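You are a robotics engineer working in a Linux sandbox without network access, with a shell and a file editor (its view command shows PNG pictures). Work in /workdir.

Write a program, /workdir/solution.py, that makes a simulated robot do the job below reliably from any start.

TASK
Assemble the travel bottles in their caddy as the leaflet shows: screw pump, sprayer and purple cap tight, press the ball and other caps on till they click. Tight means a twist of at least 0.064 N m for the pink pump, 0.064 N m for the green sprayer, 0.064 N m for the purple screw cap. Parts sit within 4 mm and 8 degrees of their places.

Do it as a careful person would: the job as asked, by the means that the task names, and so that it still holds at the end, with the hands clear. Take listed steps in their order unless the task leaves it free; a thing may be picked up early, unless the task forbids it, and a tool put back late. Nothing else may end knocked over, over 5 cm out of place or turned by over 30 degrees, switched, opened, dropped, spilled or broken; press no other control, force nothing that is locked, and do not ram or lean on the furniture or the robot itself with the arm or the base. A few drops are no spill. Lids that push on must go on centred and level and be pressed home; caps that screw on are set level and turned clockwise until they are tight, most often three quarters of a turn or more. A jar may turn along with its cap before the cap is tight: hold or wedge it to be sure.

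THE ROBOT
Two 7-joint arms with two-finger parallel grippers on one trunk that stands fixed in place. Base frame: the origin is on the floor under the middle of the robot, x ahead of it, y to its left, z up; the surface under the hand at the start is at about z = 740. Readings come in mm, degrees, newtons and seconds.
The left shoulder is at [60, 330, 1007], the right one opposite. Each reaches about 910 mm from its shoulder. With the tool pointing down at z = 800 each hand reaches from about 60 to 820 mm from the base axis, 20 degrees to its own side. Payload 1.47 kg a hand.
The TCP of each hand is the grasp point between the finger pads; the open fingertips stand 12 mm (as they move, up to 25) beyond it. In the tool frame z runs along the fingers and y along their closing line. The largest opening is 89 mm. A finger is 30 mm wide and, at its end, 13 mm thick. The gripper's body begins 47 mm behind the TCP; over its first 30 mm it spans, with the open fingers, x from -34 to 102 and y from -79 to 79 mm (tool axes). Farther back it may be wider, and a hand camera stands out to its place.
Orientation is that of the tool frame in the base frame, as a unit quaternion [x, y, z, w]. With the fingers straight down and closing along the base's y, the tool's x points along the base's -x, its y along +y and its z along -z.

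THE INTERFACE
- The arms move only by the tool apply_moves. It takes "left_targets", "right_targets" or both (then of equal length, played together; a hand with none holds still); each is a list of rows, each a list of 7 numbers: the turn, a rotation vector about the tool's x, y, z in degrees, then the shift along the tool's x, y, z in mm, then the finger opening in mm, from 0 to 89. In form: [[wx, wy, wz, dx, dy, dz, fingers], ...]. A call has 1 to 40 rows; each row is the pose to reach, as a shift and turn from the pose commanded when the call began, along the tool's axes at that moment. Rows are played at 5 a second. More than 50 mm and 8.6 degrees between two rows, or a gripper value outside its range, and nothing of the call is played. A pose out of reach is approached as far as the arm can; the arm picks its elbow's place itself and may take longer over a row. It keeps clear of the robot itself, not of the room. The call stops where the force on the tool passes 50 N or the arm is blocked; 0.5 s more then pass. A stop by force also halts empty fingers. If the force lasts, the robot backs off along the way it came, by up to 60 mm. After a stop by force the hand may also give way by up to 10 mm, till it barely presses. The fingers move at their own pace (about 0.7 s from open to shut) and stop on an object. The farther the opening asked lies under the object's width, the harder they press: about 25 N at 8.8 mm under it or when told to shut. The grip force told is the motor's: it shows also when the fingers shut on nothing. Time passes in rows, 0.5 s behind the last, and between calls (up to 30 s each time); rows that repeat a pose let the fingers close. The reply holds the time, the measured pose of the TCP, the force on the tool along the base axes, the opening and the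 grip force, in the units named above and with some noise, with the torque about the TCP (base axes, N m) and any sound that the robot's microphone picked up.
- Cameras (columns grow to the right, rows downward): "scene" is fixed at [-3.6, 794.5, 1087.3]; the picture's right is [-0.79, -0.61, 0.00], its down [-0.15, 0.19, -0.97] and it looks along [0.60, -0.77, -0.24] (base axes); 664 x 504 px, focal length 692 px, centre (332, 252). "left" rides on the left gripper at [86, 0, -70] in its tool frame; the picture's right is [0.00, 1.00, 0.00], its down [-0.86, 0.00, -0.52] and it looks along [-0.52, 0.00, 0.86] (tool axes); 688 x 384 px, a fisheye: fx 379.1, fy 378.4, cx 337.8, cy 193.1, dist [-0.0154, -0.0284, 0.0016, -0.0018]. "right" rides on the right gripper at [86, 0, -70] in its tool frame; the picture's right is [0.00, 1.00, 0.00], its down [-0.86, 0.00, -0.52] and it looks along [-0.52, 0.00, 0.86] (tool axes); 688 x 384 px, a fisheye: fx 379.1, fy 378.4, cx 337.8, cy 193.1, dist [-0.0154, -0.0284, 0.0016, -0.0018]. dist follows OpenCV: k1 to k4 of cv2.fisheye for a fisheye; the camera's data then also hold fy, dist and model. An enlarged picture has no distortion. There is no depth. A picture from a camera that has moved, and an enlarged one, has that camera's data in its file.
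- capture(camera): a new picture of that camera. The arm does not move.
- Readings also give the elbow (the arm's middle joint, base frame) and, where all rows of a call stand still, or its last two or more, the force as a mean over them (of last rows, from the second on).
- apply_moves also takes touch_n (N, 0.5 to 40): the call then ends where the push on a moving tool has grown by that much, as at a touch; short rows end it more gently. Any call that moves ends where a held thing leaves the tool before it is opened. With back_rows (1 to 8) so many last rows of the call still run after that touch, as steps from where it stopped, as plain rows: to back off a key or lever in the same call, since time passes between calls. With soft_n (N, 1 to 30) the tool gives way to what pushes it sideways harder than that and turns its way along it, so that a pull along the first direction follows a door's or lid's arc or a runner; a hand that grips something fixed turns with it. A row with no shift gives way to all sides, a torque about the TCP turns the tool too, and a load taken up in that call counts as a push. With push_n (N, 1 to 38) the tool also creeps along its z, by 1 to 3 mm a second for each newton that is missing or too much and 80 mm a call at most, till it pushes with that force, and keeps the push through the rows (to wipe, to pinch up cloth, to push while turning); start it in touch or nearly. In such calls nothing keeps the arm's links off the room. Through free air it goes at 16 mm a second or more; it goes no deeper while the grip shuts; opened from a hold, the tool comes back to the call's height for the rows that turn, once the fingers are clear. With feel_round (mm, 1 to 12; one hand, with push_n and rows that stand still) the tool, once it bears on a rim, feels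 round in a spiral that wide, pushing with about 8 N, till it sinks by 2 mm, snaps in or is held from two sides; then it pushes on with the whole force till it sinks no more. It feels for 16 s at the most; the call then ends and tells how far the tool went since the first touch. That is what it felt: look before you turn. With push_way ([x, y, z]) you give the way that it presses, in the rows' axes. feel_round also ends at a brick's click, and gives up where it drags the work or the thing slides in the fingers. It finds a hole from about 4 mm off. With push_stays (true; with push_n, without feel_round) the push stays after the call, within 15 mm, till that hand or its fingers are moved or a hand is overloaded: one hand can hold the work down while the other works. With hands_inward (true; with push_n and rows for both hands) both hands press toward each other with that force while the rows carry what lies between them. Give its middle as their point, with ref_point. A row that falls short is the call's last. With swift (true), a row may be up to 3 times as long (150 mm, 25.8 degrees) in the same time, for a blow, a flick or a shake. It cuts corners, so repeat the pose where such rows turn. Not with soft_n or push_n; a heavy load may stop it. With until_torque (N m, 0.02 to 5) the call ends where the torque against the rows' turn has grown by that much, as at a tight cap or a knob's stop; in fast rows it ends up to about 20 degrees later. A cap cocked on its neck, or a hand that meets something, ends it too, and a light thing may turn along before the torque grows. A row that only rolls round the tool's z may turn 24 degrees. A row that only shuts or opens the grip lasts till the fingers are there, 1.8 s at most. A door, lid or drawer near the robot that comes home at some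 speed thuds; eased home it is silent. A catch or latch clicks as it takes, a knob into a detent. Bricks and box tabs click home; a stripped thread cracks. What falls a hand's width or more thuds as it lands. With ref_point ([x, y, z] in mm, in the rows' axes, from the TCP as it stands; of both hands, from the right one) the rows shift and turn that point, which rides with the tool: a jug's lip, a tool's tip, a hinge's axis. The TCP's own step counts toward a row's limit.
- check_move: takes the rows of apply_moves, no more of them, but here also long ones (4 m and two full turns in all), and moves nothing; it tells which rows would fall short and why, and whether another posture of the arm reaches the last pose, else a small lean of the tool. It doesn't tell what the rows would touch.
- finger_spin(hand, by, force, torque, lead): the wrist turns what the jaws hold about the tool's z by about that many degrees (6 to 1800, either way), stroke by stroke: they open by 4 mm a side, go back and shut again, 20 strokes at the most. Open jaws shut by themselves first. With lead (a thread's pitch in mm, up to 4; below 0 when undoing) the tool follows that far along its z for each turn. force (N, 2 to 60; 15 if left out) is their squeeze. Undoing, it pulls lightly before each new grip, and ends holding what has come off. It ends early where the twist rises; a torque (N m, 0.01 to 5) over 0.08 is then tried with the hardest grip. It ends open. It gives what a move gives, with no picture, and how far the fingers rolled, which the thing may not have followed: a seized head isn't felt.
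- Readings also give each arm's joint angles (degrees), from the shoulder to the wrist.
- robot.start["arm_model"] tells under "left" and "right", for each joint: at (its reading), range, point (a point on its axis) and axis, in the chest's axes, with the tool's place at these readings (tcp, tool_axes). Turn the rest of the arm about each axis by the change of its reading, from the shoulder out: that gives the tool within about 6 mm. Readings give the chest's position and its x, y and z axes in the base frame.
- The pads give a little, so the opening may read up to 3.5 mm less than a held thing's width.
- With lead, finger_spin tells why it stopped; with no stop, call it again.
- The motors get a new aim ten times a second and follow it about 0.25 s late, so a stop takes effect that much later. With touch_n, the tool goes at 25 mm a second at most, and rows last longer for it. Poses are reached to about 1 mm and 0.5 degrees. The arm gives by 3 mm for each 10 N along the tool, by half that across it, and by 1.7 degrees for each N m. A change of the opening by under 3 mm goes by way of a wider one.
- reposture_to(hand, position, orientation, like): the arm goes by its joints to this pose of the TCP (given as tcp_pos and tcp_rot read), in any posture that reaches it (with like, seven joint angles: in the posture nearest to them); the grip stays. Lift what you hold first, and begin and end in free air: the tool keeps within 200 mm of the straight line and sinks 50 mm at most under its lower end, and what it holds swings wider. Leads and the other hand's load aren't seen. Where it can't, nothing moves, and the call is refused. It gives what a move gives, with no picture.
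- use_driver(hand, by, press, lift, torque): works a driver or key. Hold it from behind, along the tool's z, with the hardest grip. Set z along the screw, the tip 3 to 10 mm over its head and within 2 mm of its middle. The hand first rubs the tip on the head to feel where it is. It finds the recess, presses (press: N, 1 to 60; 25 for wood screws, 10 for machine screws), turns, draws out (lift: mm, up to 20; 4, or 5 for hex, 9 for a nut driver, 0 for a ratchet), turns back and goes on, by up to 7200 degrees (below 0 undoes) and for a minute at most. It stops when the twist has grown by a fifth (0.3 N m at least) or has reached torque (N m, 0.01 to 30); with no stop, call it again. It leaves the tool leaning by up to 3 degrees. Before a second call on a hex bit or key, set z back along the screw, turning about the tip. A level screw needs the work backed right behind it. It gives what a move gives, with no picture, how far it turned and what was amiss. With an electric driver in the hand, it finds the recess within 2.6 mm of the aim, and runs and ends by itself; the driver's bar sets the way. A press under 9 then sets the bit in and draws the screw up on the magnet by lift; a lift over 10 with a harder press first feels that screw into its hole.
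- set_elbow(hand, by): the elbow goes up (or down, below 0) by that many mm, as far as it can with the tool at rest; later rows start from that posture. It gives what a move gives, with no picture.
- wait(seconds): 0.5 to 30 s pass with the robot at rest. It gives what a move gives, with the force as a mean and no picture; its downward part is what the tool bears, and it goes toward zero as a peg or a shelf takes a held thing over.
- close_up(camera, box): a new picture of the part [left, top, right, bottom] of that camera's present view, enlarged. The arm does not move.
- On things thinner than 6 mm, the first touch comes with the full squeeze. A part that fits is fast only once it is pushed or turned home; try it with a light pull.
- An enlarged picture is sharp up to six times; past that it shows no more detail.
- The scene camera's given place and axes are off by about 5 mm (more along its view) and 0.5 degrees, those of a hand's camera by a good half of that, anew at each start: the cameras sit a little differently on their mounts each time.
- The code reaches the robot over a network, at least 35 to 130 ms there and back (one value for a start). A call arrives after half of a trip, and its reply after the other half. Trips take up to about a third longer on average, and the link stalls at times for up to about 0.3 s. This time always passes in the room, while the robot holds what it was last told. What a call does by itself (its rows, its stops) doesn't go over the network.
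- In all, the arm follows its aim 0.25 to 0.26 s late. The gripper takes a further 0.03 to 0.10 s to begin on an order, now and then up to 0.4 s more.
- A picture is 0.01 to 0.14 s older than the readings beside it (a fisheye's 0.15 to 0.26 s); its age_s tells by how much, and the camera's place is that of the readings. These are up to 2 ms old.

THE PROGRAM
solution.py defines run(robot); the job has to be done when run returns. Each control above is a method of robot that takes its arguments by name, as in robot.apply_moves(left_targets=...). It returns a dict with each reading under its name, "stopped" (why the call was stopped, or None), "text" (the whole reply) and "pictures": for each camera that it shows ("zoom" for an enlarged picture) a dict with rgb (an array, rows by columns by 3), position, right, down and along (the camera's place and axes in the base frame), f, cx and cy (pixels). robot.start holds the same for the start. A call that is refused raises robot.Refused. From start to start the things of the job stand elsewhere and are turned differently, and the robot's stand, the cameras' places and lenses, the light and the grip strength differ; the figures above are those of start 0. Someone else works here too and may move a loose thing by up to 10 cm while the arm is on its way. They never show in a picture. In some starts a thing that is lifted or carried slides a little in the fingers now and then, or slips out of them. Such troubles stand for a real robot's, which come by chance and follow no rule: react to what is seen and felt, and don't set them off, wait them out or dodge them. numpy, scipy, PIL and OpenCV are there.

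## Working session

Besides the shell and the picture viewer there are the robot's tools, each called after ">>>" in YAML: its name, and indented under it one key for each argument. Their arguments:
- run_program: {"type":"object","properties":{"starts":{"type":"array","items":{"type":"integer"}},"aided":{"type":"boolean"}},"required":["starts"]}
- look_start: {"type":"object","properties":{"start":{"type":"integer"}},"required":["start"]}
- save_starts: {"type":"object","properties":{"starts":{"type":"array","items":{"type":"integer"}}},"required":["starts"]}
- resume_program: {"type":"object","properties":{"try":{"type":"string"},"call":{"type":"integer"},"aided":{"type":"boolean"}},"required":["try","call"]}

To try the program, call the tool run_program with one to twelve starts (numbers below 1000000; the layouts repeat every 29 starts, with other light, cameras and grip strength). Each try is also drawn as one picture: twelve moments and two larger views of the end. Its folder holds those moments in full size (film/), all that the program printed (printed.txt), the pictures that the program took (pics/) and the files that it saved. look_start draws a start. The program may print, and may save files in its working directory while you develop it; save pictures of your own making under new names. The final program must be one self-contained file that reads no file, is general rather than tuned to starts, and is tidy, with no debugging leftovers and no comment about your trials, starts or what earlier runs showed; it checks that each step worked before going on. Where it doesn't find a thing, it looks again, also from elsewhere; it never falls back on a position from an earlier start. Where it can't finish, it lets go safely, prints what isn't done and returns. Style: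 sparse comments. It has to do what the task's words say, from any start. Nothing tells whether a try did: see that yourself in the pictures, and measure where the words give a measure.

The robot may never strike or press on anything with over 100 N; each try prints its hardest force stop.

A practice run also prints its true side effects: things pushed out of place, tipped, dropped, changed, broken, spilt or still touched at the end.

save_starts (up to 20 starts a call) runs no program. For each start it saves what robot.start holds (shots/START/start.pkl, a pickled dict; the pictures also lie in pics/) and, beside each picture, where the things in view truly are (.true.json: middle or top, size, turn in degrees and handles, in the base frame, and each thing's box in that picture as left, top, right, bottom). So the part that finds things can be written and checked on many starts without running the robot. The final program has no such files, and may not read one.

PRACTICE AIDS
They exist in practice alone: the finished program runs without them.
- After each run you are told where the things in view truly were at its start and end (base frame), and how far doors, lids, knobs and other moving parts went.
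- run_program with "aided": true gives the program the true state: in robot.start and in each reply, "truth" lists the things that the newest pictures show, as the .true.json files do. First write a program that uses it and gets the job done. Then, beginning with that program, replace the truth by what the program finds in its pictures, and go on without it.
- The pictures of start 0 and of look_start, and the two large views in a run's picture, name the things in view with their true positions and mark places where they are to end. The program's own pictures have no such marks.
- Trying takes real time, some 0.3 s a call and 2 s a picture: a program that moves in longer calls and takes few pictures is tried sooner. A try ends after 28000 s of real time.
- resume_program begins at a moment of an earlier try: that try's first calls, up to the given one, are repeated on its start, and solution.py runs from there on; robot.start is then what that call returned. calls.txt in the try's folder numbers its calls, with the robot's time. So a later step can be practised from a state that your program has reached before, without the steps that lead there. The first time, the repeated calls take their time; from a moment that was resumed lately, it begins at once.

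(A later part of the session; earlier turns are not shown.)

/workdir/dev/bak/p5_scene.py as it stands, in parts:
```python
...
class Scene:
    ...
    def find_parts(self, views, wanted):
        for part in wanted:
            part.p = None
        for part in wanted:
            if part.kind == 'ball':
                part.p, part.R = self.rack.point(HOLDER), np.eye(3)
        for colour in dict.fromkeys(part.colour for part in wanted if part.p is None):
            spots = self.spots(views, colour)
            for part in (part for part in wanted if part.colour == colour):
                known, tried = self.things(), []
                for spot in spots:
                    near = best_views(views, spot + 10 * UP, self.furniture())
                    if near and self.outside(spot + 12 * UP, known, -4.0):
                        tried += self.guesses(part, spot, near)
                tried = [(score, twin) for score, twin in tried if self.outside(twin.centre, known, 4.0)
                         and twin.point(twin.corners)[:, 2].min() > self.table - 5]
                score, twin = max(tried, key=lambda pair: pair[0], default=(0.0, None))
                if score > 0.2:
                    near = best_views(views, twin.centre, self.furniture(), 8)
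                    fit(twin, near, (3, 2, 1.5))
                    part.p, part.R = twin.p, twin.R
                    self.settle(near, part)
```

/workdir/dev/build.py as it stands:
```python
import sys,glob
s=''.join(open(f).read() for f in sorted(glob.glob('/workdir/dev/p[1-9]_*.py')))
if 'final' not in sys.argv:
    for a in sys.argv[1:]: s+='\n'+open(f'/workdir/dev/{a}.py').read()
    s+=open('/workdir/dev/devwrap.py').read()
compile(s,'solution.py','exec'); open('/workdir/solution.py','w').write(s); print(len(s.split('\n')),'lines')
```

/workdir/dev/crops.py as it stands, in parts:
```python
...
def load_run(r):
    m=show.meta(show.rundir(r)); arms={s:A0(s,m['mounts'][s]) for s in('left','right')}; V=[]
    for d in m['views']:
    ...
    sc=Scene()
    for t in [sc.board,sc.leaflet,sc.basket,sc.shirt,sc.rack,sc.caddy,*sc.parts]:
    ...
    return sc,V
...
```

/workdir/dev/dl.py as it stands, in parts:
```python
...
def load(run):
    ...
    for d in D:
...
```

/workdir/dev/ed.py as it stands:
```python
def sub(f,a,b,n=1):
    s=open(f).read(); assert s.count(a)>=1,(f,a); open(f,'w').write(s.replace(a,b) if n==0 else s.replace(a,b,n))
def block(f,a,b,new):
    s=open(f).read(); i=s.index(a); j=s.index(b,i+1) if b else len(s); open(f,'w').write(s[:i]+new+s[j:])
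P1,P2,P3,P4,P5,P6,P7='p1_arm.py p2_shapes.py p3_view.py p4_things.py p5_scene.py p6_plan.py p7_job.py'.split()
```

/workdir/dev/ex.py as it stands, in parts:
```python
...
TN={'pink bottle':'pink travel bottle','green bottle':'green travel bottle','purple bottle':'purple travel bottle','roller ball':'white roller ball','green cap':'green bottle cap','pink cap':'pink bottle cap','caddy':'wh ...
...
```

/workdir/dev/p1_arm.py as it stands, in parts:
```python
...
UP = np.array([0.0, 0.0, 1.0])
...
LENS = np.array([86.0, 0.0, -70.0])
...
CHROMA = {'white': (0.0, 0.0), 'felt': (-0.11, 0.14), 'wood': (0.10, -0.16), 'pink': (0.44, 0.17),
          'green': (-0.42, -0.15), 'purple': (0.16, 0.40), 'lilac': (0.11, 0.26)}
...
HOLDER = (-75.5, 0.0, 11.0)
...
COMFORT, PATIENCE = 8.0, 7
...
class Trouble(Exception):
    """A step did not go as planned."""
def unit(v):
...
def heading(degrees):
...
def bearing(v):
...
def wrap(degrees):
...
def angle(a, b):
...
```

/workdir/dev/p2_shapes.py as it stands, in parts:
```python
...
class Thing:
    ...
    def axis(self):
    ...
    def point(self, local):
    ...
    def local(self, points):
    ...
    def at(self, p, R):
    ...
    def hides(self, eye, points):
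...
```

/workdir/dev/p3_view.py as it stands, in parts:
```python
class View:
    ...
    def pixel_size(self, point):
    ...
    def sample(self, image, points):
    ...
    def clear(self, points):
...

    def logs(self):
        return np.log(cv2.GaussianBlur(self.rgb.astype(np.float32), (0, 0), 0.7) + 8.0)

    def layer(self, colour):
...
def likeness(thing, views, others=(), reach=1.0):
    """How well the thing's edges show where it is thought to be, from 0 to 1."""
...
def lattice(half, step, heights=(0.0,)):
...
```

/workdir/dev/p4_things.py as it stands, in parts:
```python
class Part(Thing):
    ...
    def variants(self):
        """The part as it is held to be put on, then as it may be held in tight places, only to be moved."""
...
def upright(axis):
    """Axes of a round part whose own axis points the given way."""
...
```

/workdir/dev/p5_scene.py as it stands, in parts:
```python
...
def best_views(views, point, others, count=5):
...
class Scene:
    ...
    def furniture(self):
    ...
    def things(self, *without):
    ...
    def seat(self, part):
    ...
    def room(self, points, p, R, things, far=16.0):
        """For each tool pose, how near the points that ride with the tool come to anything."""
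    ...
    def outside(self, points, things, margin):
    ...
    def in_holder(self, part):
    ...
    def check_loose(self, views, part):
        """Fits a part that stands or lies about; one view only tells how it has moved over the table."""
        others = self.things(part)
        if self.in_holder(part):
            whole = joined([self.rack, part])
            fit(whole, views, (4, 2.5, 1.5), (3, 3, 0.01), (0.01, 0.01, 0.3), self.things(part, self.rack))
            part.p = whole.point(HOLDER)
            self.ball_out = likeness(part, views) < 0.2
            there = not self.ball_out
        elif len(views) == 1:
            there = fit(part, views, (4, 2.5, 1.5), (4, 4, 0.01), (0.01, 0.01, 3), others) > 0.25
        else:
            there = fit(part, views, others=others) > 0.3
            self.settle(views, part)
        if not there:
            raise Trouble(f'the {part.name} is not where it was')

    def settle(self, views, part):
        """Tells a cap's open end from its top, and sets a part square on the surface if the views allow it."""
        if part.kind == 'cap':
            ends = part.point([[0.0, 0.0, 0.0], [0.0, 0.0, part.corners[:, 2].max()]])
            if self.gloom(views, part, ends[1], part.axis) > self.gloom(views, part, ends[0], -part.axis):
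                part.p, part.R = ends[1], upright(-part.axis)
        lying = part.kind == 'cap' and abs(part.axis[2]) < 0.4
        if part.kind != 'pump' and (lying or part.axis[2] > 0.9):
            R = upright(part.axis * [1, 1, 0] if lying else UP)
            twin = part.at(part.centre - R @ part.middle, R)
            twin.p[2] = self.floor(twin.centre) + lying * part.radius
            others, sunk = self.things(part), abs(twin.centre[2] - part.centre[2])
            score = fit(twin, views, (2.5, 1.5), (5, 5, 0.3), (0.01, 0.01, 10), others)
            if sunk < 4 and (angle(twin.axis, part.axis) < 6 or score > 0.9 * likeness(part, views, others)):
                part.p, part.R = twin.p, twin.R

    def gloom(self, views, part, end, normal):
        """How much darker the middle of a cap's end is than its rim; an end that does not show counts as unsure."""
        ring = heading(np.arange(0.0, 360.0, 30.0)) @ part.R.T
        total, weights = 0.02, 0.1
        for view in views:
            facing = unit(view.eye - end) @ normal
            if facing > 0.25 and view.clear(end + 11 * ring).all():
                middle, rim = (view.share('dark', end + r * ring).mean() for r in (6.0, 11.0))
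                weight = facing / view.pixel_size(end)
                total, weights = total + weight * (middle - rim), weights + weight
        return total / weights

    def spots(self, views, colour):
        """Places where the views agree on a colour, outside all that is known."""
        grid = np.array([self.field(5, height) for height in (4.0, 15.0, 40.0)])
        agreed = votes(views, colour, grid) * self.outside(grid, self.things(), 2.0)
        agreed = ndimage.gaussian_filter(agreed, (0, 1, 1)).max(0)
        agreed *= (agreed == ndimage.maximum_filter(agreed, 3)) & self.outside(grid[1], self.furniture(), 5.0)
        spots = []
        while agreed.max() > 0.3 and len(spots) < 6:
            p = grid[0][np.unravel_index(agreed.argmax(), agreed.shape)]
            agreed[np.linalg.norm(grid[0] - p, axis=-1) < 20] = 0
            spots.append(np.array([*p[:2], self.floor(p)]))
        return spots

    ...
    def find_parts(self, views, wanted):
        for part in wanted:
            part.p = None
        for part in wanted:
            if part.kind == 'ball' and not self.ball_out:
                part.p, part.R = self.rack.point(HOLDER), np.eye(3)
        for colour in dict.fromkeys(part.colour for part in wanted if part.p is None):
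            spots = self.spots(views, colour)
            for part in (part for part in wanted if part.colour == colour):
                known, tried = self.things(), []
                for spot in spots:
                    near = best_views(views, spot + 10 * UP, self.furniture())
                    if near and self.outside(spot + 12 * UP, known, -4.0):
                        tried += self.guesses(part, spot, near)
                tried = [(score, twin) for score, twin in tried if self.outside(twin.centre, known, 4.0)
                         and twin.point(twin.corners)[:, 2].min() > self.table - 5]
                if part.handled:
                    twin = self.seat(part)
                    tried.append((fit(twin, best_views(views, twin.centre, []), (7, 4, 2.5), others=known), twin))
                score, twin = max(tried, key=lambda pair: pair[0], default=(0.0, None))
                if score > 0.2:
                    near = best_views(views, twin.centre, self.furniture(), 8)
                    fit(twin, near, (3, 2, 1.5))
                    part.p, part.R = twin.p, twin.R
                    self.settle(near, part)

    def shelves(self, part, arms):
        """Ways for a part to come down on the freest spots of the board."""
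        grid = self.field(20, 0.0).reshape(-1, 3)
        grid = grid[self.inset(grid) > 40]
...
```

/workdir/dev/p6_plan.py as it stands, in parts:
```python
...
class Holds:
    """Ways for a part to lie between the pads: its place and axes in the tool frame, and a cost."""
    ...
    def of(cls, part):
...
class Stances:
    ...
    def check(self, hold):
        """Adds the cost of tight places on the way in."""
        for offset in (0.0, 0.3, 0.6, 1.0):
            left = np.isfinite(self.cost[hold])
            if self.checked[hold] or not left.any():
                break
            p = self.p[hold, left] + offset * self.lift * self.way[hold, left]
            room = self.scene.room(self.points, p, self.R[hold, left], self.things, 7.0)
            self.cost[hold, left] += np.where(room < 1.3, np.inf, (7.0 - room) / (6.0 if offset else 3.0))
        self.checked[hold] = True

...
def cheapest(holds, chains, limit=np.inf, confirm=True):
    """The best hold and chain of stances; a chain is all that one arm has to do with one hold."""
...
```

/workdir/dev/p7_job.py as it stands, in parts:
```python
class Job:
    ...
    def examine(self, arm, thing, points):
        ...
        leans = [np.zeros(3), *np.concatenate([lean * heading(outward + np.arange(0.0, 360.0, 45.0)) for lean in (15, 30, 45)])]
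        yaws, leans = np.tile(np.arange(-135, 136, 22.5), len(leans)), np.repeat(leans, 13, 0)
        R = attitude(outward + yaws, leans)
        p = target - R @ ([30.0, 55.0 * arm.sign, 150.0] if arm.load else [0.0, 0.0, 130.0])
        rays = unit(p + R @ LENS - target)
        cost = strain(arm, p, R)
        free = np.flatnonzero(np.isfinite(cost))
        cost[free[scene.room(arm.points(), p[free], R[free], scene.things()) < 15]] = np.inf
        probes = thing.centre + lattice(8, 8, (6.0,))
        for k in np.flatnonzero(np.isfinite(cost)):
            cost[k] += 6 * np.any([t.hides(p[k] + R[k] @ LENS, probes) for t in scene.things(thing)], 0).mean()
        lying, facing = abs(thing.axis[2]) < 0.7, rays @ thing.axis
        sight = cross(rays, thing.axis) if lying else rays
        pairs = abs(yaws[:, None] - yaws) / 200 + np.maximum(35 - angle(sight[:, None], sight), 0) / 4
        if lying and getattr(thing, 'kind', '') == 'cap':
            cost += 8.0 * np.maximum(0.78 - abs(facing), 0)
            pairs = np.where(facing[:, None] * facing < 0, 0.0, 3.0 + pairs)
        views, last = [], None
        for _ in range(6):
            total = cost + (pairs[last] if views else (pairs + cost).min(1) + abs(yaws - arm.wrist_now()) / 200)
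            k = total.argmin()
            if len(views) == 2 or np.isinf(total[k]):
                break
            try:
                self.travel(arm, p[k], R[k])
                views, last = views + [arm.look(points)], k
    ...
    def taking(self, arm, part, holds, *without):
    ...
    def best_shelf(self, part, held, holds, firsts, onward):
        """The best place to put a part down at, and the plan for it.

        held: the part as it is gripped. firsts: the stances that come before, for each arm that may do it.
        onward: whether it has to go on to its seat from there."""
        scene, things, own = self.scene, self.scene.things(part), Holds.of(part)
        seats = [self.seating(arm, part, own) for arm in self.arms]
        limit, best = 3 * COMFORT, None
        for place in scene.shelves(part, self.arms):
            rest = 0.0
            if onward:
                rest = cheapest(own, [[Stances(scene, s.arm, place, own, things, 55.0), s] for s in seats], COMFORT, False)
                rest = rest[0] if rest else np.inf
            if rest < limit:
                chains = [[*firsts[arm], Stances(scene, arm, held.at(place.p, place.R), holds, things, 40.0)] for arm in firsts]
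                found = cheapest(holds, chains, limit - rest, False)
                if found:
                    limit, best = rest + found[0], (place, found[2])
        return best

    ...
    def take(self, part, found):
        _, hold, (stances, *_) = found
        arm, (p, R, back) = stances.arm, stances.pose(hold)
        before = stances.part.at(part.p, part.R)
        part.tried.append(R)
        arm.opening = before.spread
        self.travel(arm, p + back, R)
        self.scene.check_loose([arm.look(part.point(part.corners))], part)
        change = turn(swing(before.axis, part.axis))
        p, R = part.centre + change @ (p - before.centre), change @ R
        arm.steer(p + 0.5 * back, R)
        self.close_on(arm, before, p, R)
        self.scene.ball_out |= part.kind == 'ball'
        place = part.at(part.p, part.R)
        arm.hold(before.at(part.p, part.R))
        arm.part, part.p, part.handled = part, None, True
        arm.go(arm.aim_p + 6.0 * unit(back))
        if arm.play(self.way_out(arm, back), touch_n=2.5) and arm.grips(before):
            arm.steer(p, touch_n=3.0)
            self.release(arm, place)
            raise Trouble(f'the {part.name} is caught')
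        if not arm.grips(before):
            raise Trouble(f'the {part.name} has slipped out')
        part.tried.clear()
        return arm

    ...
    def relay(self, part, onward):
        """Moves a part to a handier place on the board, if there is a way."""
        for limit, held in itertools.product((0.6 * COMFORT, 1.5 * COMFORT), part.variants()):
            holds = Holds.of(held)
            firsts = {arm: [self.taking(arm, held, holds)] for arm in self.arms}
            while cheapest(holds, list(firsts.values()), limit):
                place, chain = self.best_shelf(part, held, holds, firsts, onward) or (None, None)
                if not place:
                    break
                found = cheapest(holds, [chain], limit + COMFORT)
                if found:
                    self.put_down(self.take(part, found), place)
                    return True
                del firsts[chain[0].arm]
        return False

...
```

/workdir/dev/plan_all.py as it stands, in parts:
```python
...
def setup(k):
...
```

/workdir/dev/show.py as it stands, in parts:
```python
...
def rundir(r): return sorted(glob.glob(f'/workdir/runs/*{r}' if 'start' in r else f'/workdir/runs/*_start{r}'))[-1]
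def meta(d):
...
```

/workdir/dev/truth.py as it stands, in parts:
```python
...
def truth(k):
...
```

```bash
cd /workdir/dev; cat > e.py <<'E'
from ed import *
sub(P3,'''    def logs(self):
        return np.log(cv2.GaussianBlur(self.rgb.astype(np.float32), (0, 0), 0.7) + 8.0)
''','''    def logs(self, black=8.0):
        return np.log(cv2.GaussianBlur(self.rgb.astype(np.float32), (0, 0), 0.7) + black)

    def saturation(self, colour, points):
        logs, own = self.logs(2.0), np.array(CHROMA[colour])
        return self.sample(((logs[..., ::2] - logs[..., 1:2] - self.arm.cast) @ own / (own @ own)).astype(np.float32), points)
''')
block(P5,'    def gloom(','    def spots(','''    def hollow(self, views, part, end, normal):
        """Evidence that an end of a cap is open: its colour is deeper inside than anywhere outside."""
        points = end + np.concatenate([r * heading(np.arange(0.0, 360.0, 30.0)) for r in (3.0, 6.0)]) @ part.R.T
        evidence = 0.0
        for view in views:
            facing = unit(view.eye - end) @ normal
            if facing > 0.3:
                depth = view.saturation(part.colour, points)
                shown = view.clear(points) & ~np.any([t.hides(view.eye, points) for t in self.things(part)], 0) & (depth > 0.5)
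                evidence += facing * np.mean(shown * np.clip((depth - 1.4) / 0.2, -1, 1)) * min(0.5 / view.pixel_size(end), 1.0)
        return evidence

''')
sub(P5,"if self.gloom(views, part, ends[1], part.axis) > self.gloom(views, part, ends[0], -part.axis):","if self.hollow(views, part, ends[1], part.axis) > self.hollow(views, part, ends[0], -part.axis) + 0.05:")
sub(P5,'''            self.ball_out = likeness(part, views) < 0.2
            there = not self.ball_out
''','''            there = likeness(part, views) > 0.2
''')
sub(P5,'''        if not there:
            raise Trouble(f'the {part.name} is not where it was')
''','''        if part.kind == 'ball':
            self.ball_out = there != self.in_holder(part)
        if not there:
            raise Trouble(f'the {part.name} is not where it was')
''')
sub(P5,'''                    self.settle(near, part)

''','''                    self.settle(near, part)
                elif part.kind == 'ball':
                    part.p, part.R = self.rack.point(HOLDER), np.eye(3)

''')
sub(P7,'''        self.scene.ball_out |= part.kind == 'ball'
''','')
sub(P7,'''            raise Trouble(f'the {part.name} is caught')
''','''            raise Trouble(f'the {part.name} is caught')
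        self.scene.ball_out |= part.kind == 'ball'
''')
sub(P7,'''        probes = thing.centre + lattice(8, 8, (6.0,))
        for k in np.flatnonzero(np.isfinite(cost)):
            cost[k] += 6 * np.any([t.hides(p[k] + R[k] @ LENS, probes) for t in scene.things(thing)], 0).mean()
        lying, facing = abs(thing.axis[2]) < 0.7, rays @ thing.axis
''','''        lying, facing = abs(thing.axis[2]) < 0.7, rays @ thing.axis
        by_ends = lying and getattr(thing, 'kind', '') == 'cap'
        for k in np.flatnonzero(np.isfinite(cost)):
            probes = thing.centre + (lattice(6, 6) @ thing.R.T + 14.0 * np.sign(facing[k]) * thing.axis if by_ends
                                     else lattice(8, 8, (6.0,)))
            cost[k] += 6 * np.any([t.hides(p[k] + R[k] @ LENS, probes) for t in scene.things(thing)], 0).mean()
''')
sub(P7,"        if lying and getattr(thing, 'kind', '') == 'cap':\n            cost +=","        if by_ends:\n            cost +=")
E
python3 e.py; cat > t_caps3.py <<'E'
import pickle
exec(open('crops.py').read().split("if __name__")[0])
for r in '150 152 155 160 170 171 172 173'.split():
    sc,V=load_run(r); M={v.n:v for v in V}
    for c in pickle.load(open(show.rundir(r)+'/caps.pkl','rb')):
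        part=next(p for p in sc.parts if p.name==c['name']).at(c['p'],c['R'])
        t=truth(int(r))[TN.get(part.name,part.name)]
        good=abs(wrap(bearing(part.axis)-(t['yaw']-90)))<90
        H=part.corners[:,2].max()
        if not good: part.p,part.R=part.point([0,0,H]),upright(-part.axis)
        ends=part.point([[0,0,0],[0,0,H]]); vs=[M[n] for n in c['views']]; sv=best_views(V[:12],part.centre,sc.furniture(),8)
        print(r,part.name[:6],'close %.2f %.2f'%(sc.hollow(vs,part,ends[0],-part.axis),sc.hollow(vs,part,ends[1],part.axis)),'survey %.2f %.2f'%(sc.hollow(sv,part,ends[0],-part.axis),sc.hollow(sv,part,ends[1],part.axis)))
    for part in sc.parts:
        if part.kind=='cap' and abs(part.axis[2])>.9:
            H=part.corners[:,2].max(); ends=part.point([[0,0,0],[0,0,H]]);sv=best_views(V[:12],part.centre,sc.furniture(),8)
            print('    standing',part.name,part.axis[2].round(),'survey %.2f %.2f'%(sc.hollow(sv,part,ends[0],-part.axis),sc.hollow(sv,part,ends[1],part.axis)))
E
python3 t_caps3.py; cat pa.sh; cat plan_all.py
```

```text
150 purple close 0.00 1.40 survey 0.00 -0.16
150 purple close -0.78 0.66 survey 0.00 -0.16
    standing green cap 1.0 survey 0.00 -2.61
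    standing pink cap 1.0 survey 0.00 -2.01
152 pink c close 0.72 -0.62 survey 0.00 0.00
152 pink c close 0.61 -0.64 survey 0.00 -0.13
    standing purple screw cap 1.0 survey 0.00 -2.00
    standing green cap 1.0 survey 0.00 -2.51
155 green  close 0.46 -0.36 survey 0.00 0.00
155 green  close 0.56 -0.35 survey 0.00 0.00
    standing purple screw cap 1.0 survey 0.00 -1.05
    standing pink cap 1.0 survey 0.00 -3.24
160 pink c close 0.00 0.00 survey 0.00 -0.12
160 pink c close -0.39 0.40 survey 0.00 -0.04
    standing purple screw cap 1.0 survey 0.00 -2.60
    standing green cap 1.0 survey 0.00 -3.14
170 purple close 1.25 0.00 survey 0.07 0.00
170 purple close 0.71 0.00 survey 0.11 0.00
    standing green cap 1.0 survey 0.00 -1.97
    standing pink cap 1.0 survey 0.00 -1.95
171 purple close -0.76 0.64 survey -0.05 0.00
171 purple close -0.76 0.45 survey -0.14 0.00
    standing green cap 1.0 survey 0.00 -2.32
    standing pink cap 1.0 survey 0.00 -3.14
172 green  close -0.38 0.66 survey 0.00 -0.00
172 green  close -0.34 0.65 survey 0.00 0.10
    standing purple screw cap 1.0 survey 0.00 -1.91
    standing pink cap 1.0 survey 0.00 -1.26
173 purple close -0.77 0.61 survey -0.26 0.00
173 purple close -0.73 0.51 survey -0.33 0.00
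173 green  close -0.09 -0.01 survey 0.00 -0.37
173 green  close -0.16 0.43 survey 0.00 -0.22
    standing pink cap 1.0 survey 0.00 -2.25
export OMP_NUM_THREADS=1 OPENBLAS_NUM_THREADS=1
echo "$@" | tr ' ' '\n' | timeout 560 xargs -P 2 -n 1 python3 plan_all.py 2>&1 | sed -e 's/ | turn225 sp[0-9]*//g' -e 's/ c[01]\.[0-9] 0\/0//g' -e 's/ | short 0//' | sort -n
exec(open('/workdir/dev/ex.py').read())
import os
class Rob:
    Refused=KeyError
    def __init__(s,k): s.start=pickle.load(open(f'/workdir/shots/{k}/start.pkl','rb'))
    def check_move(s,**k): return {'text':''}
def setup(k):
    job=Job(Rob(k)); sc=job.scene; T=truth(k); V=[a.first_view for a in job.arms]
    for a in job.arms: a.cast=colour_cast(V)
    def put(t,name,z,dyaw=0,off=(0,0,0)):
        q=T[name]; t.R=turn([0,0,q['yaw']+dyaw]); t.p=np.array([*q['centre'][:2],z])-t.R@off
    put(sc.board,'blue felt board',748); put(sc.rack,'wooden pump rack',748); put(sc.caddy,'white bottle caddy',748)
    if 'travel bottle leaflet' in T: put(sc.leaflet,'travel bottle leaflet',740,90,(96,0,0))
    else: sc.leaflet.p=sc.board.p+[235,20,-8]
    sc.basket.p=sc.board.p+[90,475,-8]; sc.shirt.p=sc.board.p+[40,-495,-8]
    if 'lilac t-shirt' in T: sc.basket.p=np.array([*T['lilac t-shirt']['centre'][:2],740])-[22,8,0]
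    if 'folded lilac t-shirt' in T: sc.shirt.p=np.array([*T['folded lilac t-shirt']['centre'][:2],740])
    for part in sc.parts:
        t=T[TN.get(part.name,part.name)]; m=(part.corners.min(0)+part.corners.max(0))/2; best=None
        if part.kind=='ball': part.p=sc.rack.point(HOLDER); continue
        for s in((1,-1) if t['tilt']>5 else (1,)):
            a=np.cos(np.radians(t['tilt']))*UP+np.sin(np.radians(t['tilt']))*heading(np.array(t['yaw']+90.*s)); R=upright(a)
            q=part.at(np.array(t['centre'])-R@m,R); sc_=fit(q.at(q.p,q.R),V,(5,3),4,2)
            if best is None or sc_>best[0]: best=sc_,q
        part.p,part.R=best[1].p,best[1].R
    ds=[d for d in sorted(glob.glob('/workdir/runs/0*_start*')) if int(d.split('start')[1])%29==k and d.split('/')[-1][:3] in('016','019') and os.path.exists(d+'/meta.pkl')]
    if ds:
        m=pickle.load(open(ds[-1]+'/meta.pkl','rb'))['things']
        for t in [sc.board,*sc.things()]:
            if t.name in m: t.p,t.R=m[t.name]
    job.make_room=lambda arm:None
    return job
def desc(found):
    c,h,ch=found
    return '%s c%.1f '%(ch[0].arm.side[0],c)+'/'.join('%.0f'%angle(s.pose(h)[1][:,2],-UP) for s in ch)
def sim(k):
    job=setup(k); sc=job.scene; out=[]; t0=time.process_time()
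    job.study=lambda *a:None
    def take(part,found):
        arm=found[2][0].arm; arm.part=part; out.append(f'{part.name}:{desc(found)}'+('' if found[2][0].part.radius==part.radius else ' r%.1f'%found[2][0].part.radius)); part.p=None; return arm
    def put_on(arm):
        p=arm.part; s=sc.seat(p); p.p,p.R=s.p-(p.rest-p.home)*UP,s.R; sc.mounted.append(p); job.finished.append(p); arm.part=None
        if p.screws:
            a=job.handiest(p.p); out.append('turn%d sp%d'%(job.free_turn(a,p,job.top_grip(p),35)[1],ARM_REACH-a.stretch(job.top_grip(p)+45*UP,DOWN_TOOL)))
    def put_down(arm,place): p=arm.part; p.p,p.R=place.p,place.R; arm.part=None; out.append('DOWN')
    def drag(places):
        c=sc.caddy; out.append('DRAG %.0f mm %.0f deg short %.0f->%.0f'%(np.linalg.norm(places[-1].p-c.p),angle(c.R[:,0],places[-1].R[:,0]),job.shortfall(c.p[None],c.R[None])[0],job.shortfall(places[-1].p[None],places[-1].R[None])[0])); sc.shift_caddy(places[-1].p,places[-1].R); return True
    job.take,job.put_on,job.put_down,job.drag=take,put_on,put_down,drag
    job.steady_caddy(); out.append('short %.0f'%job.shortfall(sc.caddy.p[None],sc.caddy.R[None])[0])
    try:
        for step in sc.steps:
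            for _ in range(8):
                todo=[p for p in step if p not in job.finished]
                if todo: job.fetch(todo)
    except Trouble as e: out.append('!!! '+str(e))
    print(k,'cpu%.0f'%(time.process_time()-t0),' | '.join(out).replace(' bottle','B').replace('roller ','').replace('screw ','').replace('purple','pu').replace('green','gr').replace('pink','pk'),flush=True)
if __name__=='__main__':
    for k in sys.argv[1:]: sim(int(k))
```

```bash
cd /workdir/dev; python3 build.py; cp -r . /tmp/devcopy 2>/dev/null; export OMP_NUM_THREADS=1 OPENBLAS_NUM_THREADS=1; (seq 28 -1 0 | xargs -P 2 -n 1 python3 plan_all.py > pa0.txt 2>&1; echo done >> pa0.txt) & sleep 570; cat pa0.txt | sed -e 's/ | turn225 sp[0-9]*//g' -e 's/ c[01]\.[0-9] 0\/0//g' -e 's/ | short 0//' | sort -n
```

```text
1869 lines
4 cpu22 short 0 | pkB:l | grB:l | puB:l | pk pump:l c5.2 55/35 | gr sprayer:r c4.9 55/35 | ball:l c4.1 0/0 | pu cap:l | gr cap:r | pk cap:l
5 cpu22 short 0 | pkB:l | grB:l | puB:l | !!! no way to bring the pk pump to its place
6 cpu64 DRAG 34 mm 0 deg short 11->0 | grB:l | puB:l c1.6 13/35 | pkB:l c1.4 21/20 | DOWN | pkB:l c2.7 35/55 | pk pump:r c0.9 11/20 | DOWN | pk pump:l c4.5 45/45 | gr sprayer:l c0.5 6/10 | DOWN | gr sprayer:l c4.0 55/35 | ball:r c4.6 0/0 | pu cap:r | gr cap:l c2.0 0/0 | pk cap:r
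7 cpu51 short 0 | pkB:r | grB:l | puB:l | pk pump:l c1.2 11/20 | DOWN | pk pump:r c4.1 55/35 | gr sprayer:r c0.8 21/0 r1.6 | DOWN | gr sprayer:r c4.0 55/35 | ball:r c4.1 0/0 | pu cap:r | pk cap:l c5.5 37/55 | gr cap:r
8 cpu32 short 0 | pkB:l | grB:l | puB:l | pk pump:r c7.0 35/55 | gr sprayer:l c0.7 4/20 | DOWN | gr sprayer:r c4.2 55/35 | ball:r c4.1 0/0 | pu cap:r | gr cap:l | pk cap:l
9 cpu44 DRAG 24 mm 0 deg short 22->0 | pkB:l | grB:l | puB:l | gr sprayer:l c4.4 55/35 | pk pump:l c0.8 27/10 | DOWN | pk pump:l c4.0 55/35 | ball:l c4.1 0/0 | pu cap:r | gr cap:r | pk cap:l
10 cpu48 DRAG 28 mm 0 deg short 25->0 | pkB:r c0.8 20/20 | grB:l | puB:l | pk pump:l c2.4 9/20 | DOWN | pk pump:l c4.6 35/55 | gr sprayer:r | DOWN | gr sprayer:r c4.5 55/35 | ball:l c4.1 0/0 | pu cap:l | gr cap:r c5.1 35/55 | pk cap:l
11 cpu32 short 0 | pkB:l | grB:l c0.8 20/20 | puB:l | gr sprayer:l c5.6 45/45 | pk pump:l c1.3 6/10 r1.6 | DOWN | pk pump:l c4.1 55/35 | ball:l c4.1 0/0 | pu cap:l | gr cap:l | pk cap:l
12 cpu41 DRAG 16 mm 0 deg short 16->0 | pkB:l | grB:l | puB:l | pk pump:r c0.6 9/10 | DOWN | pk pump:l c4.0 55/35 | gr sprayer:r c2.4 15/20 | DOWN | gr sprayer:l c4.3 55/35 | ball:l c4.1 0/0 | pu cap:l | gr cap:l c2.1 16/0 | pk cap:r
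13 cpu37 short 0 | pkB:l | grB:l | puB:r | pk pump:r c7.3 49/45 | gr sprayer:l c0.6 6/10 | DOWN | gr sprayer:r c4.2 55/35 | ball:l c4.1 0/0 | pu cap:l | gr cap:r | pk cap:l
14 cpu43 DRAG 8 mm 0 deg short 6->0 | puB:l c3.8 38/55 | pkB:l | grB:l | pk pump:r c0.7 6/20 | DOWN | pk pump:l c4.1 55/35 | gr sprayer:l c0.6 5/10 | DOWN | gr sprayer:l c4.0 55/35 | ball:r c4.1 0/0 | pu cap:r | gr cap:l | pk cap:l
15 cpu55 DRAG 16 mm 0 deg short 13->0 | pkB:l | grB:l | puB:l | pk pump:r c0.8 15/0 | DOWN | pk pump:l c4.1 55/35 | gr sprayer:r c3.3 5/10 r6.2 | DOWN | gr sprayer:l c4.1 55/35 | ball:l c4.9 0/0 | pu cap:l | gr cap:r c2.1 0/0 | pk cap:r c0.8 9/10 | DOWN | pk cap:l c4.2 55/35
16 cpu30 short 0 | pkB:r | grB:l | puB:l | pk pump:l c6.9 35/55 | gr sprayer:r c1.5 9/10 | DOWN | gr sprayer:l c4.3 55/35 | ball:l c4.1 0/0 | pu cap:l | gr cap:r | pk cap:l
17 cpu29 short 0 | pkB:l | grB:l | puB:l | gr sprayer:l c5.7 55/35 | pk pump:l | DOWN | pk pump:l c4.1 55/35 | ball:l c4.3 0/0 | pu cap:l | gr cap:l | pk cap:l
18 cpu60 DRAG 8 mm 0 deg short 8->0 | grB:l | puB:l | pkB:l c0.6 9/12 | DOWN | pkB:r c2.8 35/55 | pk pump:r c1.5 15/20 | DOWN | pk pump:l c4.4 55/35 | gr sprayer:r c2.1 2/10 r6.2 | DOWN | gr sprayer:r c4.0 55/35 | ball:r c4.1 0/0 | pu cap:l | gr cap:r | pk cap:l
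19 cpu36 short 0 | pkB:l | grB:r | puB:l | gr sprayer:l c5.3 45/45 | pk pump:r c3.1 9/0 r6.2 | DOWN | pk pump:r c4.0 55/35 | ball:l c4.1 0/0 | pu cap:l | gr cap:l | pk cap:r
20 cpu51 short 0 | pkB:l | grB:l | puB:l | pk pump:r | DOWN | pk pump:l c4.0 55/35 | gr sprayer:l c0.9 6/10 | DOWN | gr sprayer:r c4.3 55/35 | ball:l c4.1 0/0 | pu cap:l | gr cap:l | pk cap:l
21 cpu30 DRAG 20 mm 0 deg short 19->0 | pkB:l | grB:l | puB:l | pk pump:l c4.7 55/35 | gr sprayer:r c1.3 8/20 | DOWN | gr sprayer:r c4.3 55/35 | ball:r c4.1 0/0 | pu cap:r | gr cap:l | pk cap:r
22 cpu49 short 0 | pkB:l | grB:r | puB:l | pk pump:l c2.8 6/10 | DOWN | pk pump:l c4.0 55/35 | gr sprayer:l | DOWN | gr sprayer:r c4.1 55/35 | ball:l c4.1 0/0 | pu cap:l | gr cap:l | pk cap:r
23 cpu38 DRAG 12 mm 0 deg short 11->0 | pkB:r c0.8 20/20 | puB:l | grB:r c0.5 10/10 | DOWN | grB:l c3.3 45/45 | pk pump:r c6.9 45/45 | gr sprayer:r c6.9 35/55 | ball:l c4.1 0/0 | pu cap:l | gr cap:r | pk cap:r
24 cpu27 short 0 | pkB:r c0.8 20/20 | grB:l | puB:l | pk pump:r c5.1 42/45 | gr sprayer:r c0.6 6/10 | DOWN | gr sprayer:r c4.5 35/55 | ball:r c4.1 0/0 | pu cap:r | gr cap:r | pk cap:r
25 cpu58 DRAG 37 mm 16 deg short 43->0 | pkB:l | grB:l | puB:l | pk pump:l c6.4 38/55 | gr sprayer:r c2.3 20/20 | DOWN | gr sprayer:r c4.5 35/55 | ball:r c4.1 0/0 | pu cap:r c2.0 20/21 | DOWN | pu cap:l c3.7 55/35 | gr cap:r | pk cap:r c2.1 20/20
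26 cpu15 short 0 | pkB:l | grB:l | puB:l | pk pump:l c5.2 45/45 | gr sprayer:r c6.1 45/45 | ball:l c4.1 0/0 | pu cap:r c4.3 35/55 | gr cap:l | pk cap:l
27 cpu63 short 0 | pkB:r | grB:l | puB:l | pk pump:l c5.1 45/45 | gr sprayer:r c1.4 8/20 | DOWN | gr sprayer:l c4.3 55/35 | ball:l c4.1 0/0 | pu cap:r | pk cap:r | gr cap:l c1.1 10/10 | DOWN | gr cap:r c4.5 55/35
28 cpu29 DRAG 8 mm 0 deg short 5->0 | pkB:l | grB:l | puB:l | pk pump:l c5.2 45/45 | gr sprayer:l | DOWN | gr sprayer:r c4.2 55/35 | ball:r c4.7 0/0 | pu cap:r c5.3 45/45 | gr cap:r c6.2 35/55 | pk cap:r
```

```bash
cd /workdir/dev; sleep 45; cat pa0.txt | sed -e 's/ | turn225 sp[0-9]*//g' -e 's/ c[01]\.[0-9] 0\/0//g' -e 's/ | short 0//' | sort -n | head -5; cat > t1.py <<'E'
exec(open('plan_all.py').read().split("if __name__")[0])
job=setup(5); sc=job.scene
for t in sc.things(): print(t.name, t.p, 'tilt %.0f az %.0f'%(angle(t.axis,UP),bearing(t.axis) if angle(t.axis,UP)>3 else bearing(t.R[:,0])), 'rack-local',sc.rack.local(t.p))
print(sc.board.p)
E
python3 t1.py; ls ../runs | grep -E "start(5|34|63|92|121|150)$"
```

```text
1 cpu30 short 0 | pkB:l | grB:r | puB:r | pk pump:l c5.2 45/45 | gr sprayer:r c5.2 45/45 | ball:r c4.1 0/0 | pu cap:l | gr cap:l | pk cap:r
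2 cpu32 DRAG 14 mm 0 deg short 11->0 | pkB:l c0.8 20/20 | grB:l | puB:l | pk pump:r c3.3 8/10 r6.2 | DOWN | gr sprayer:l c6.9 60/45 | pk pump:r c4.5 35/55 | ball:l c4.1 0/0 | pu cap:l | gr cap:l | pk cap:l
3 cpu66 DRAG 12 mm 0 deg short 12->0 | grB:l | puB:r | pkB:l c1.9 20/20 | DOWN | pkB:l c2.8 35/55 | pk pump:l c0.6 6/10 | DOWN | pk pump:l c4.0 55/35 | gr sprayer:l c1.5 9/20 | DOWN | gr sprayer:l c4.0 55/35 | ball:l c4.1 0/0 | pu cap:l | gr cap:r | pk cap:l
4 cpu22 short 0 | pkB:l | grB:l | puB:l | pk pump:l c5.2 55/35 | gr sprayer:r c4.9 55/35 | ball:l c4.1 0/0 | pu cap:l | gr cap:r | pk cap:l
5 cpu22 short 0 | pkB:l | grB:l | puB:l | !!! no way to bring the pk pump to its place
leaflet [ 709.8  -138.55  739.22] tilt 0 az 9 rack-local [-113.28  131.16   -7.99]
basket [574.45 390.47 739.22] tilt 0 az -0 rack-local [-636.85  -23.93   -8.01]
shirt [ 514.63 -580.21  739.22] tilt 0 az -1 rack-local [335.39 -47.32  -7.99]
rack [ 574.49 -246.83  747.21] tilt 0 az -92 rack-local [0. 0. 0.]
caddy [465.49 -81.94 747.22] tilt 0 az -92 rack-local [-160.68 -115.11   -0.  ]
pink bottle [598.28  13.01 747.28] tilt 0 az -0 rack-local [-260.55   14.03    0.06]
green bottle [411.97 165.05 747.61] tilt 0 az 0 rack-local [-405.49 -177.85    0.38]
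purple bottle [ 374.8  -157.68  747.47] tilt 0 az -0 rack-local [ -81.6  -202.89    0.24]
pink pump [ 535.69 -251.47  758.88] tilt 88 az 94 rack-local [  6.1  -38.59  11.67]
green sprayer [405.96 -64.26 760.45] tilt 90 az 41 rack-local [-176.12 -175.26   13.23]
roller ball [ 577.32 -171.38  758.22] tilt 0 az 0 rack-local [-75.5  -0.   11. ]
purple screw cap [ 404.4  -364.84  752.57] tilt 92 az -94 rack-local [ 124.31 -165.54    5.36]
green cap [616.26 -60.61 747.28] tilt 0 az -0 rack-local [-187.65   34.76    0.06]
pink cap [308.39 -51.09 739.34] tilt 0 az -0 rack-local [-185.62 -273.25   -7.88]
[495.41 -83.25 747.22]
019_start92
022_start150
```

```bash
cd /workdir/dev; python3 show.py 3 450 s92 $(python3 -c "
import show
print(*[v['n'] for v in show.meta(show.rundir('92'))['views']][2:11])")
```

```text
(no output)
```

View /workdir/dev/v.png

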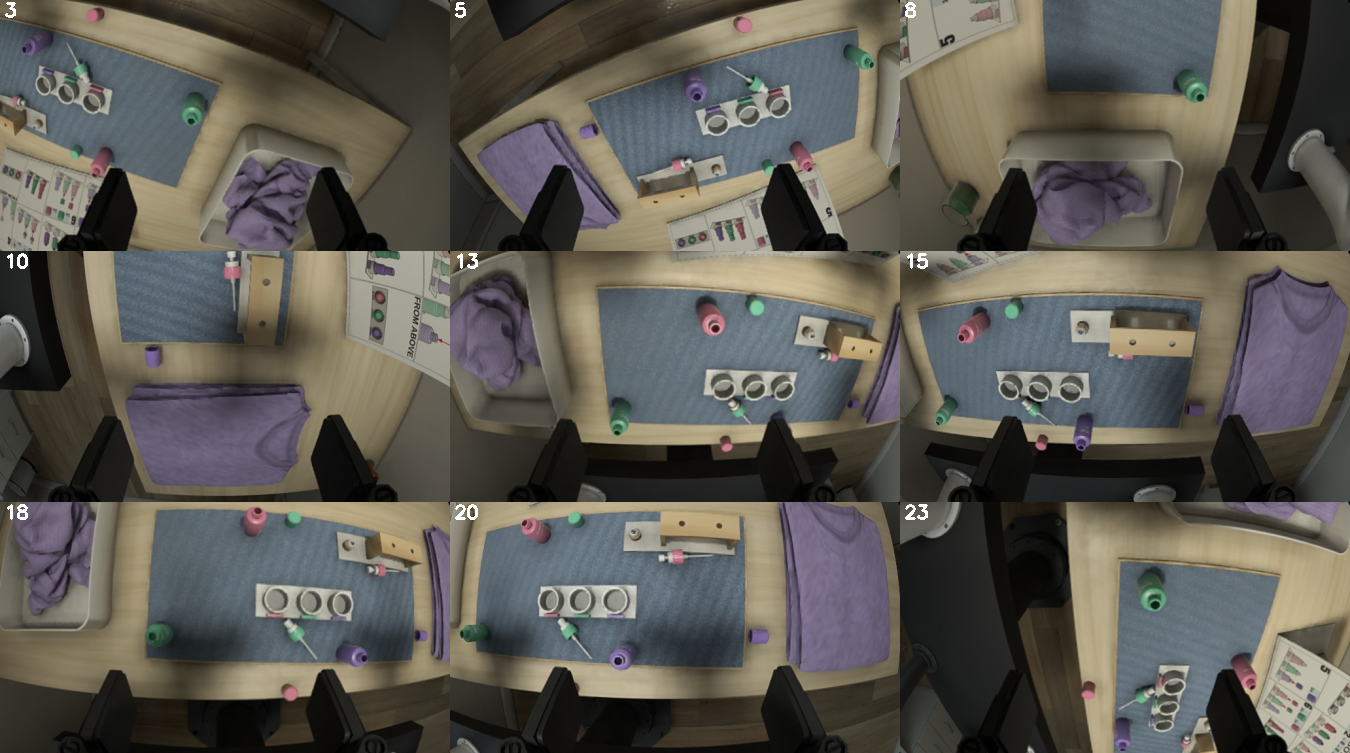

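```bash
cd /workdir/dev; cat > t1.py <<'E'
exec(open('plan_all.py').read().split("if __name__")[0])
job=setup(5); sc=job.scene
for b in sc.steps[0]:
    s=sc.seat(b); b.p,b.R=s.p,s.R; sc.mounted.append(b)
part=sc.steps[1][0]
print(truth(5)['pink pump'])
for held in part.variants():
    holds=Holds.of(held)
    for arm in job.arms:
        st=job.taking(arm,held,holds); n0=np.isfinite(st.cost).sum()
        ok=np.isfinite(st.cost); room=sc.room(st.points,st.p[ok],st.R[ok],st.things,7.0); k=room.argmax() if len(room) else None
        f=cheapest(holds,[[st]],np.inf,False)
        print(held.radius,held.spread,arm.side,len(holds.cost),n0,'best room',room.max(initial=-99), None if k is None else (angle(st.R[ok][k][:,2],-UP).round(), sc.rack.local(st.p[ok][k]), [(t.name,round(float(sc.room(st.points,st.p[ok][k][None],st.R[ok][k][None],[t],7.)[0]),1)) for t in (sc.rack,sc.leaflet)]), f and f[0])
E
python3 t1.py
```

```text
{'name': 'pink pump', 'centre': [537.0, -257.0, 761.0], 'size': [25.0, 25.0, 90.0], 'yaw': -176.0, 'tilt': 90, 'foot_top_z': [748.0, 773.0], 'box': [74, 189, 123, 208]}
12.5 35 left 949 91 best room -1.534783959388733 (np.float64(43.0), array([ -9.41, -40.24,  32.35]), [('rack', -1.5), ('leaflet', 7.0)]) None
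12.5 35 right 949 315 best room 0.4410693943500519 (np.float64(2.0), array([ -1.96, -39.45,  29.37]), [('rack', 0.4), ('leaflet', 7.0)]) None
6.2 22 left 292 117 best room -0.14369039237499237 (np.float64(8.0), array([-34.64, -45.54,  32.96]), [('rack', -0.1), ('leaflet', 7.0)]) None
6.2 22 right 292 306 best room 0.9054854512214661 (np.float64(2.0), array([-35.  , -42.96,  30.63]), [('rack', 0.9), ('leaflet', 7.0)]) None
1.6 13 left 801 44 best room -0.7813514471054077 (np.float64(43.0), array([ 22.76, -36.82,  31.72]), [('rack', -0.8), ('leaflet', 5.0)]) None
1.6 13 right 801 316 best room -0.4460305869579315 (np.float64(2.0), array([ 59.87, -32.88,  30.86]), [('rack', -0.4), ('leaflet', 7.0)]) None
12.5 30 left 949 83 best room -1.045491099357605 (np.float64(43.0), array([ -9.41, -40.24,  32.35]), [('rack', -1.0), ('leaflet', 6.6)]) None
12.5 30 right 949 294 best room 0.2502916753292084 (np.float64(2.0), array([ -4.44, -39.72,  29.46]), [('rack', 0.3), ('leaflet', 7.0)]) None
6.2 17 left 292 129 best room 1.2092266082763672 (np.float64(23.0), array([-38.94, -52.01,  34.1 ]), [('rack', 1.2), ('leaflet', 3.0)]) None
6.2 17 right 292 328 best room 1.2092266082763672 (np.float64(23.0), array([-38.94, -52.01,  34.1 ]), [('rack', 1.2), ('leaflet', 3.0)]) None
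1.6 8 left 801 54 best room -0.6562008857727051 (np.float64(43.0), array([ 22.76, -36.82,  31.72]), [('rack', -0.7), ('leaflet', 5.2)]) None
1.6 8 right 801 382 best room -0.4884026348590851 (np.float64(8.0), array([ 30.35, -38.8 ,  31.78]), [('rack', -0.5), ('leaflet', 7.0)]) None
```

```bash
cd /workdir/dev; cat > e.py <<'E'
from ed import *
sub(P6,"np.where(room < 1.3, np.inf, (7.0 - room) / (6.0 if offset else 3.0))","np.where(room < 0.0, np.inf, (7.0 - room) / (6.0 if offset else 3.0) + 5.0 * (room < 1.3))")
sub(P7,"itertools.product((0.6 * COMFORT, 1.5 * COMFORT), part.variants())","itertools.product(COMFORT * np.array([0.6, 1.0, 1.5, 3.0]), part.variants())")
sub(P7,"limit, best = 3 * COMFORT, None","limit, best = 5 * COMFORT, None")
E
python3 e.py; cat pa0.txt | grep "^0 "; bash pa.sh 5 18; python3 build.py
```

```text
0 cpu57 DRAG 16 mm 0 deg short 16->0 | short 0 | pkB:l c0.0 0/0 | puB:l c0.0 0/0 | grB:l c0.5 12/10 | DOWN | grB:r c3.4 45/45 | pk pump:r c5.7 49/45 | turn225 sp328 | gr sprayer:r c1.1 10/10 | DOWN | gr sprayer:l c4.2 55/35 | turn225 sp274 | ball:l c4.1 0/0 | pu cap:l c1.0 0/0 | turn225 sp217 | gr cap:l c1.1 0/0 | pk cap:l c1.1 0/0
5 cpu54 short 0 | pkB:l | grB:l | puB:l | pk pump:l c9.0 23/0 r6.2 | DOWN | pk pump:r c4.0 55/35 | gr sprayer:l c2.8 8/0 | DOWN | gr sprayer:r c4.0 55/35 | ball:r c4.1 0/0 | pu cap:r c4.7 37/55 | gr cap:r | pk cap:r
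18 cpu56 DRAG 8 mm 0 deg short 8->0 | grB:l | puB:l | pkB:l c0.6 9/12 | DOWN | pkB:r c2.8 35/55 | pk pump:r c1.5 15/20 | DOWN | pk pump:l c4.4 55/35 | gr sprayer:r c2.1 2/10 r6.2 | DOWN | gr sprayer:r c4.0 55/35 | ball:r c4.1 0/0 | pu cap:l | gr cap:r | pk cap:l
1869 lines
```

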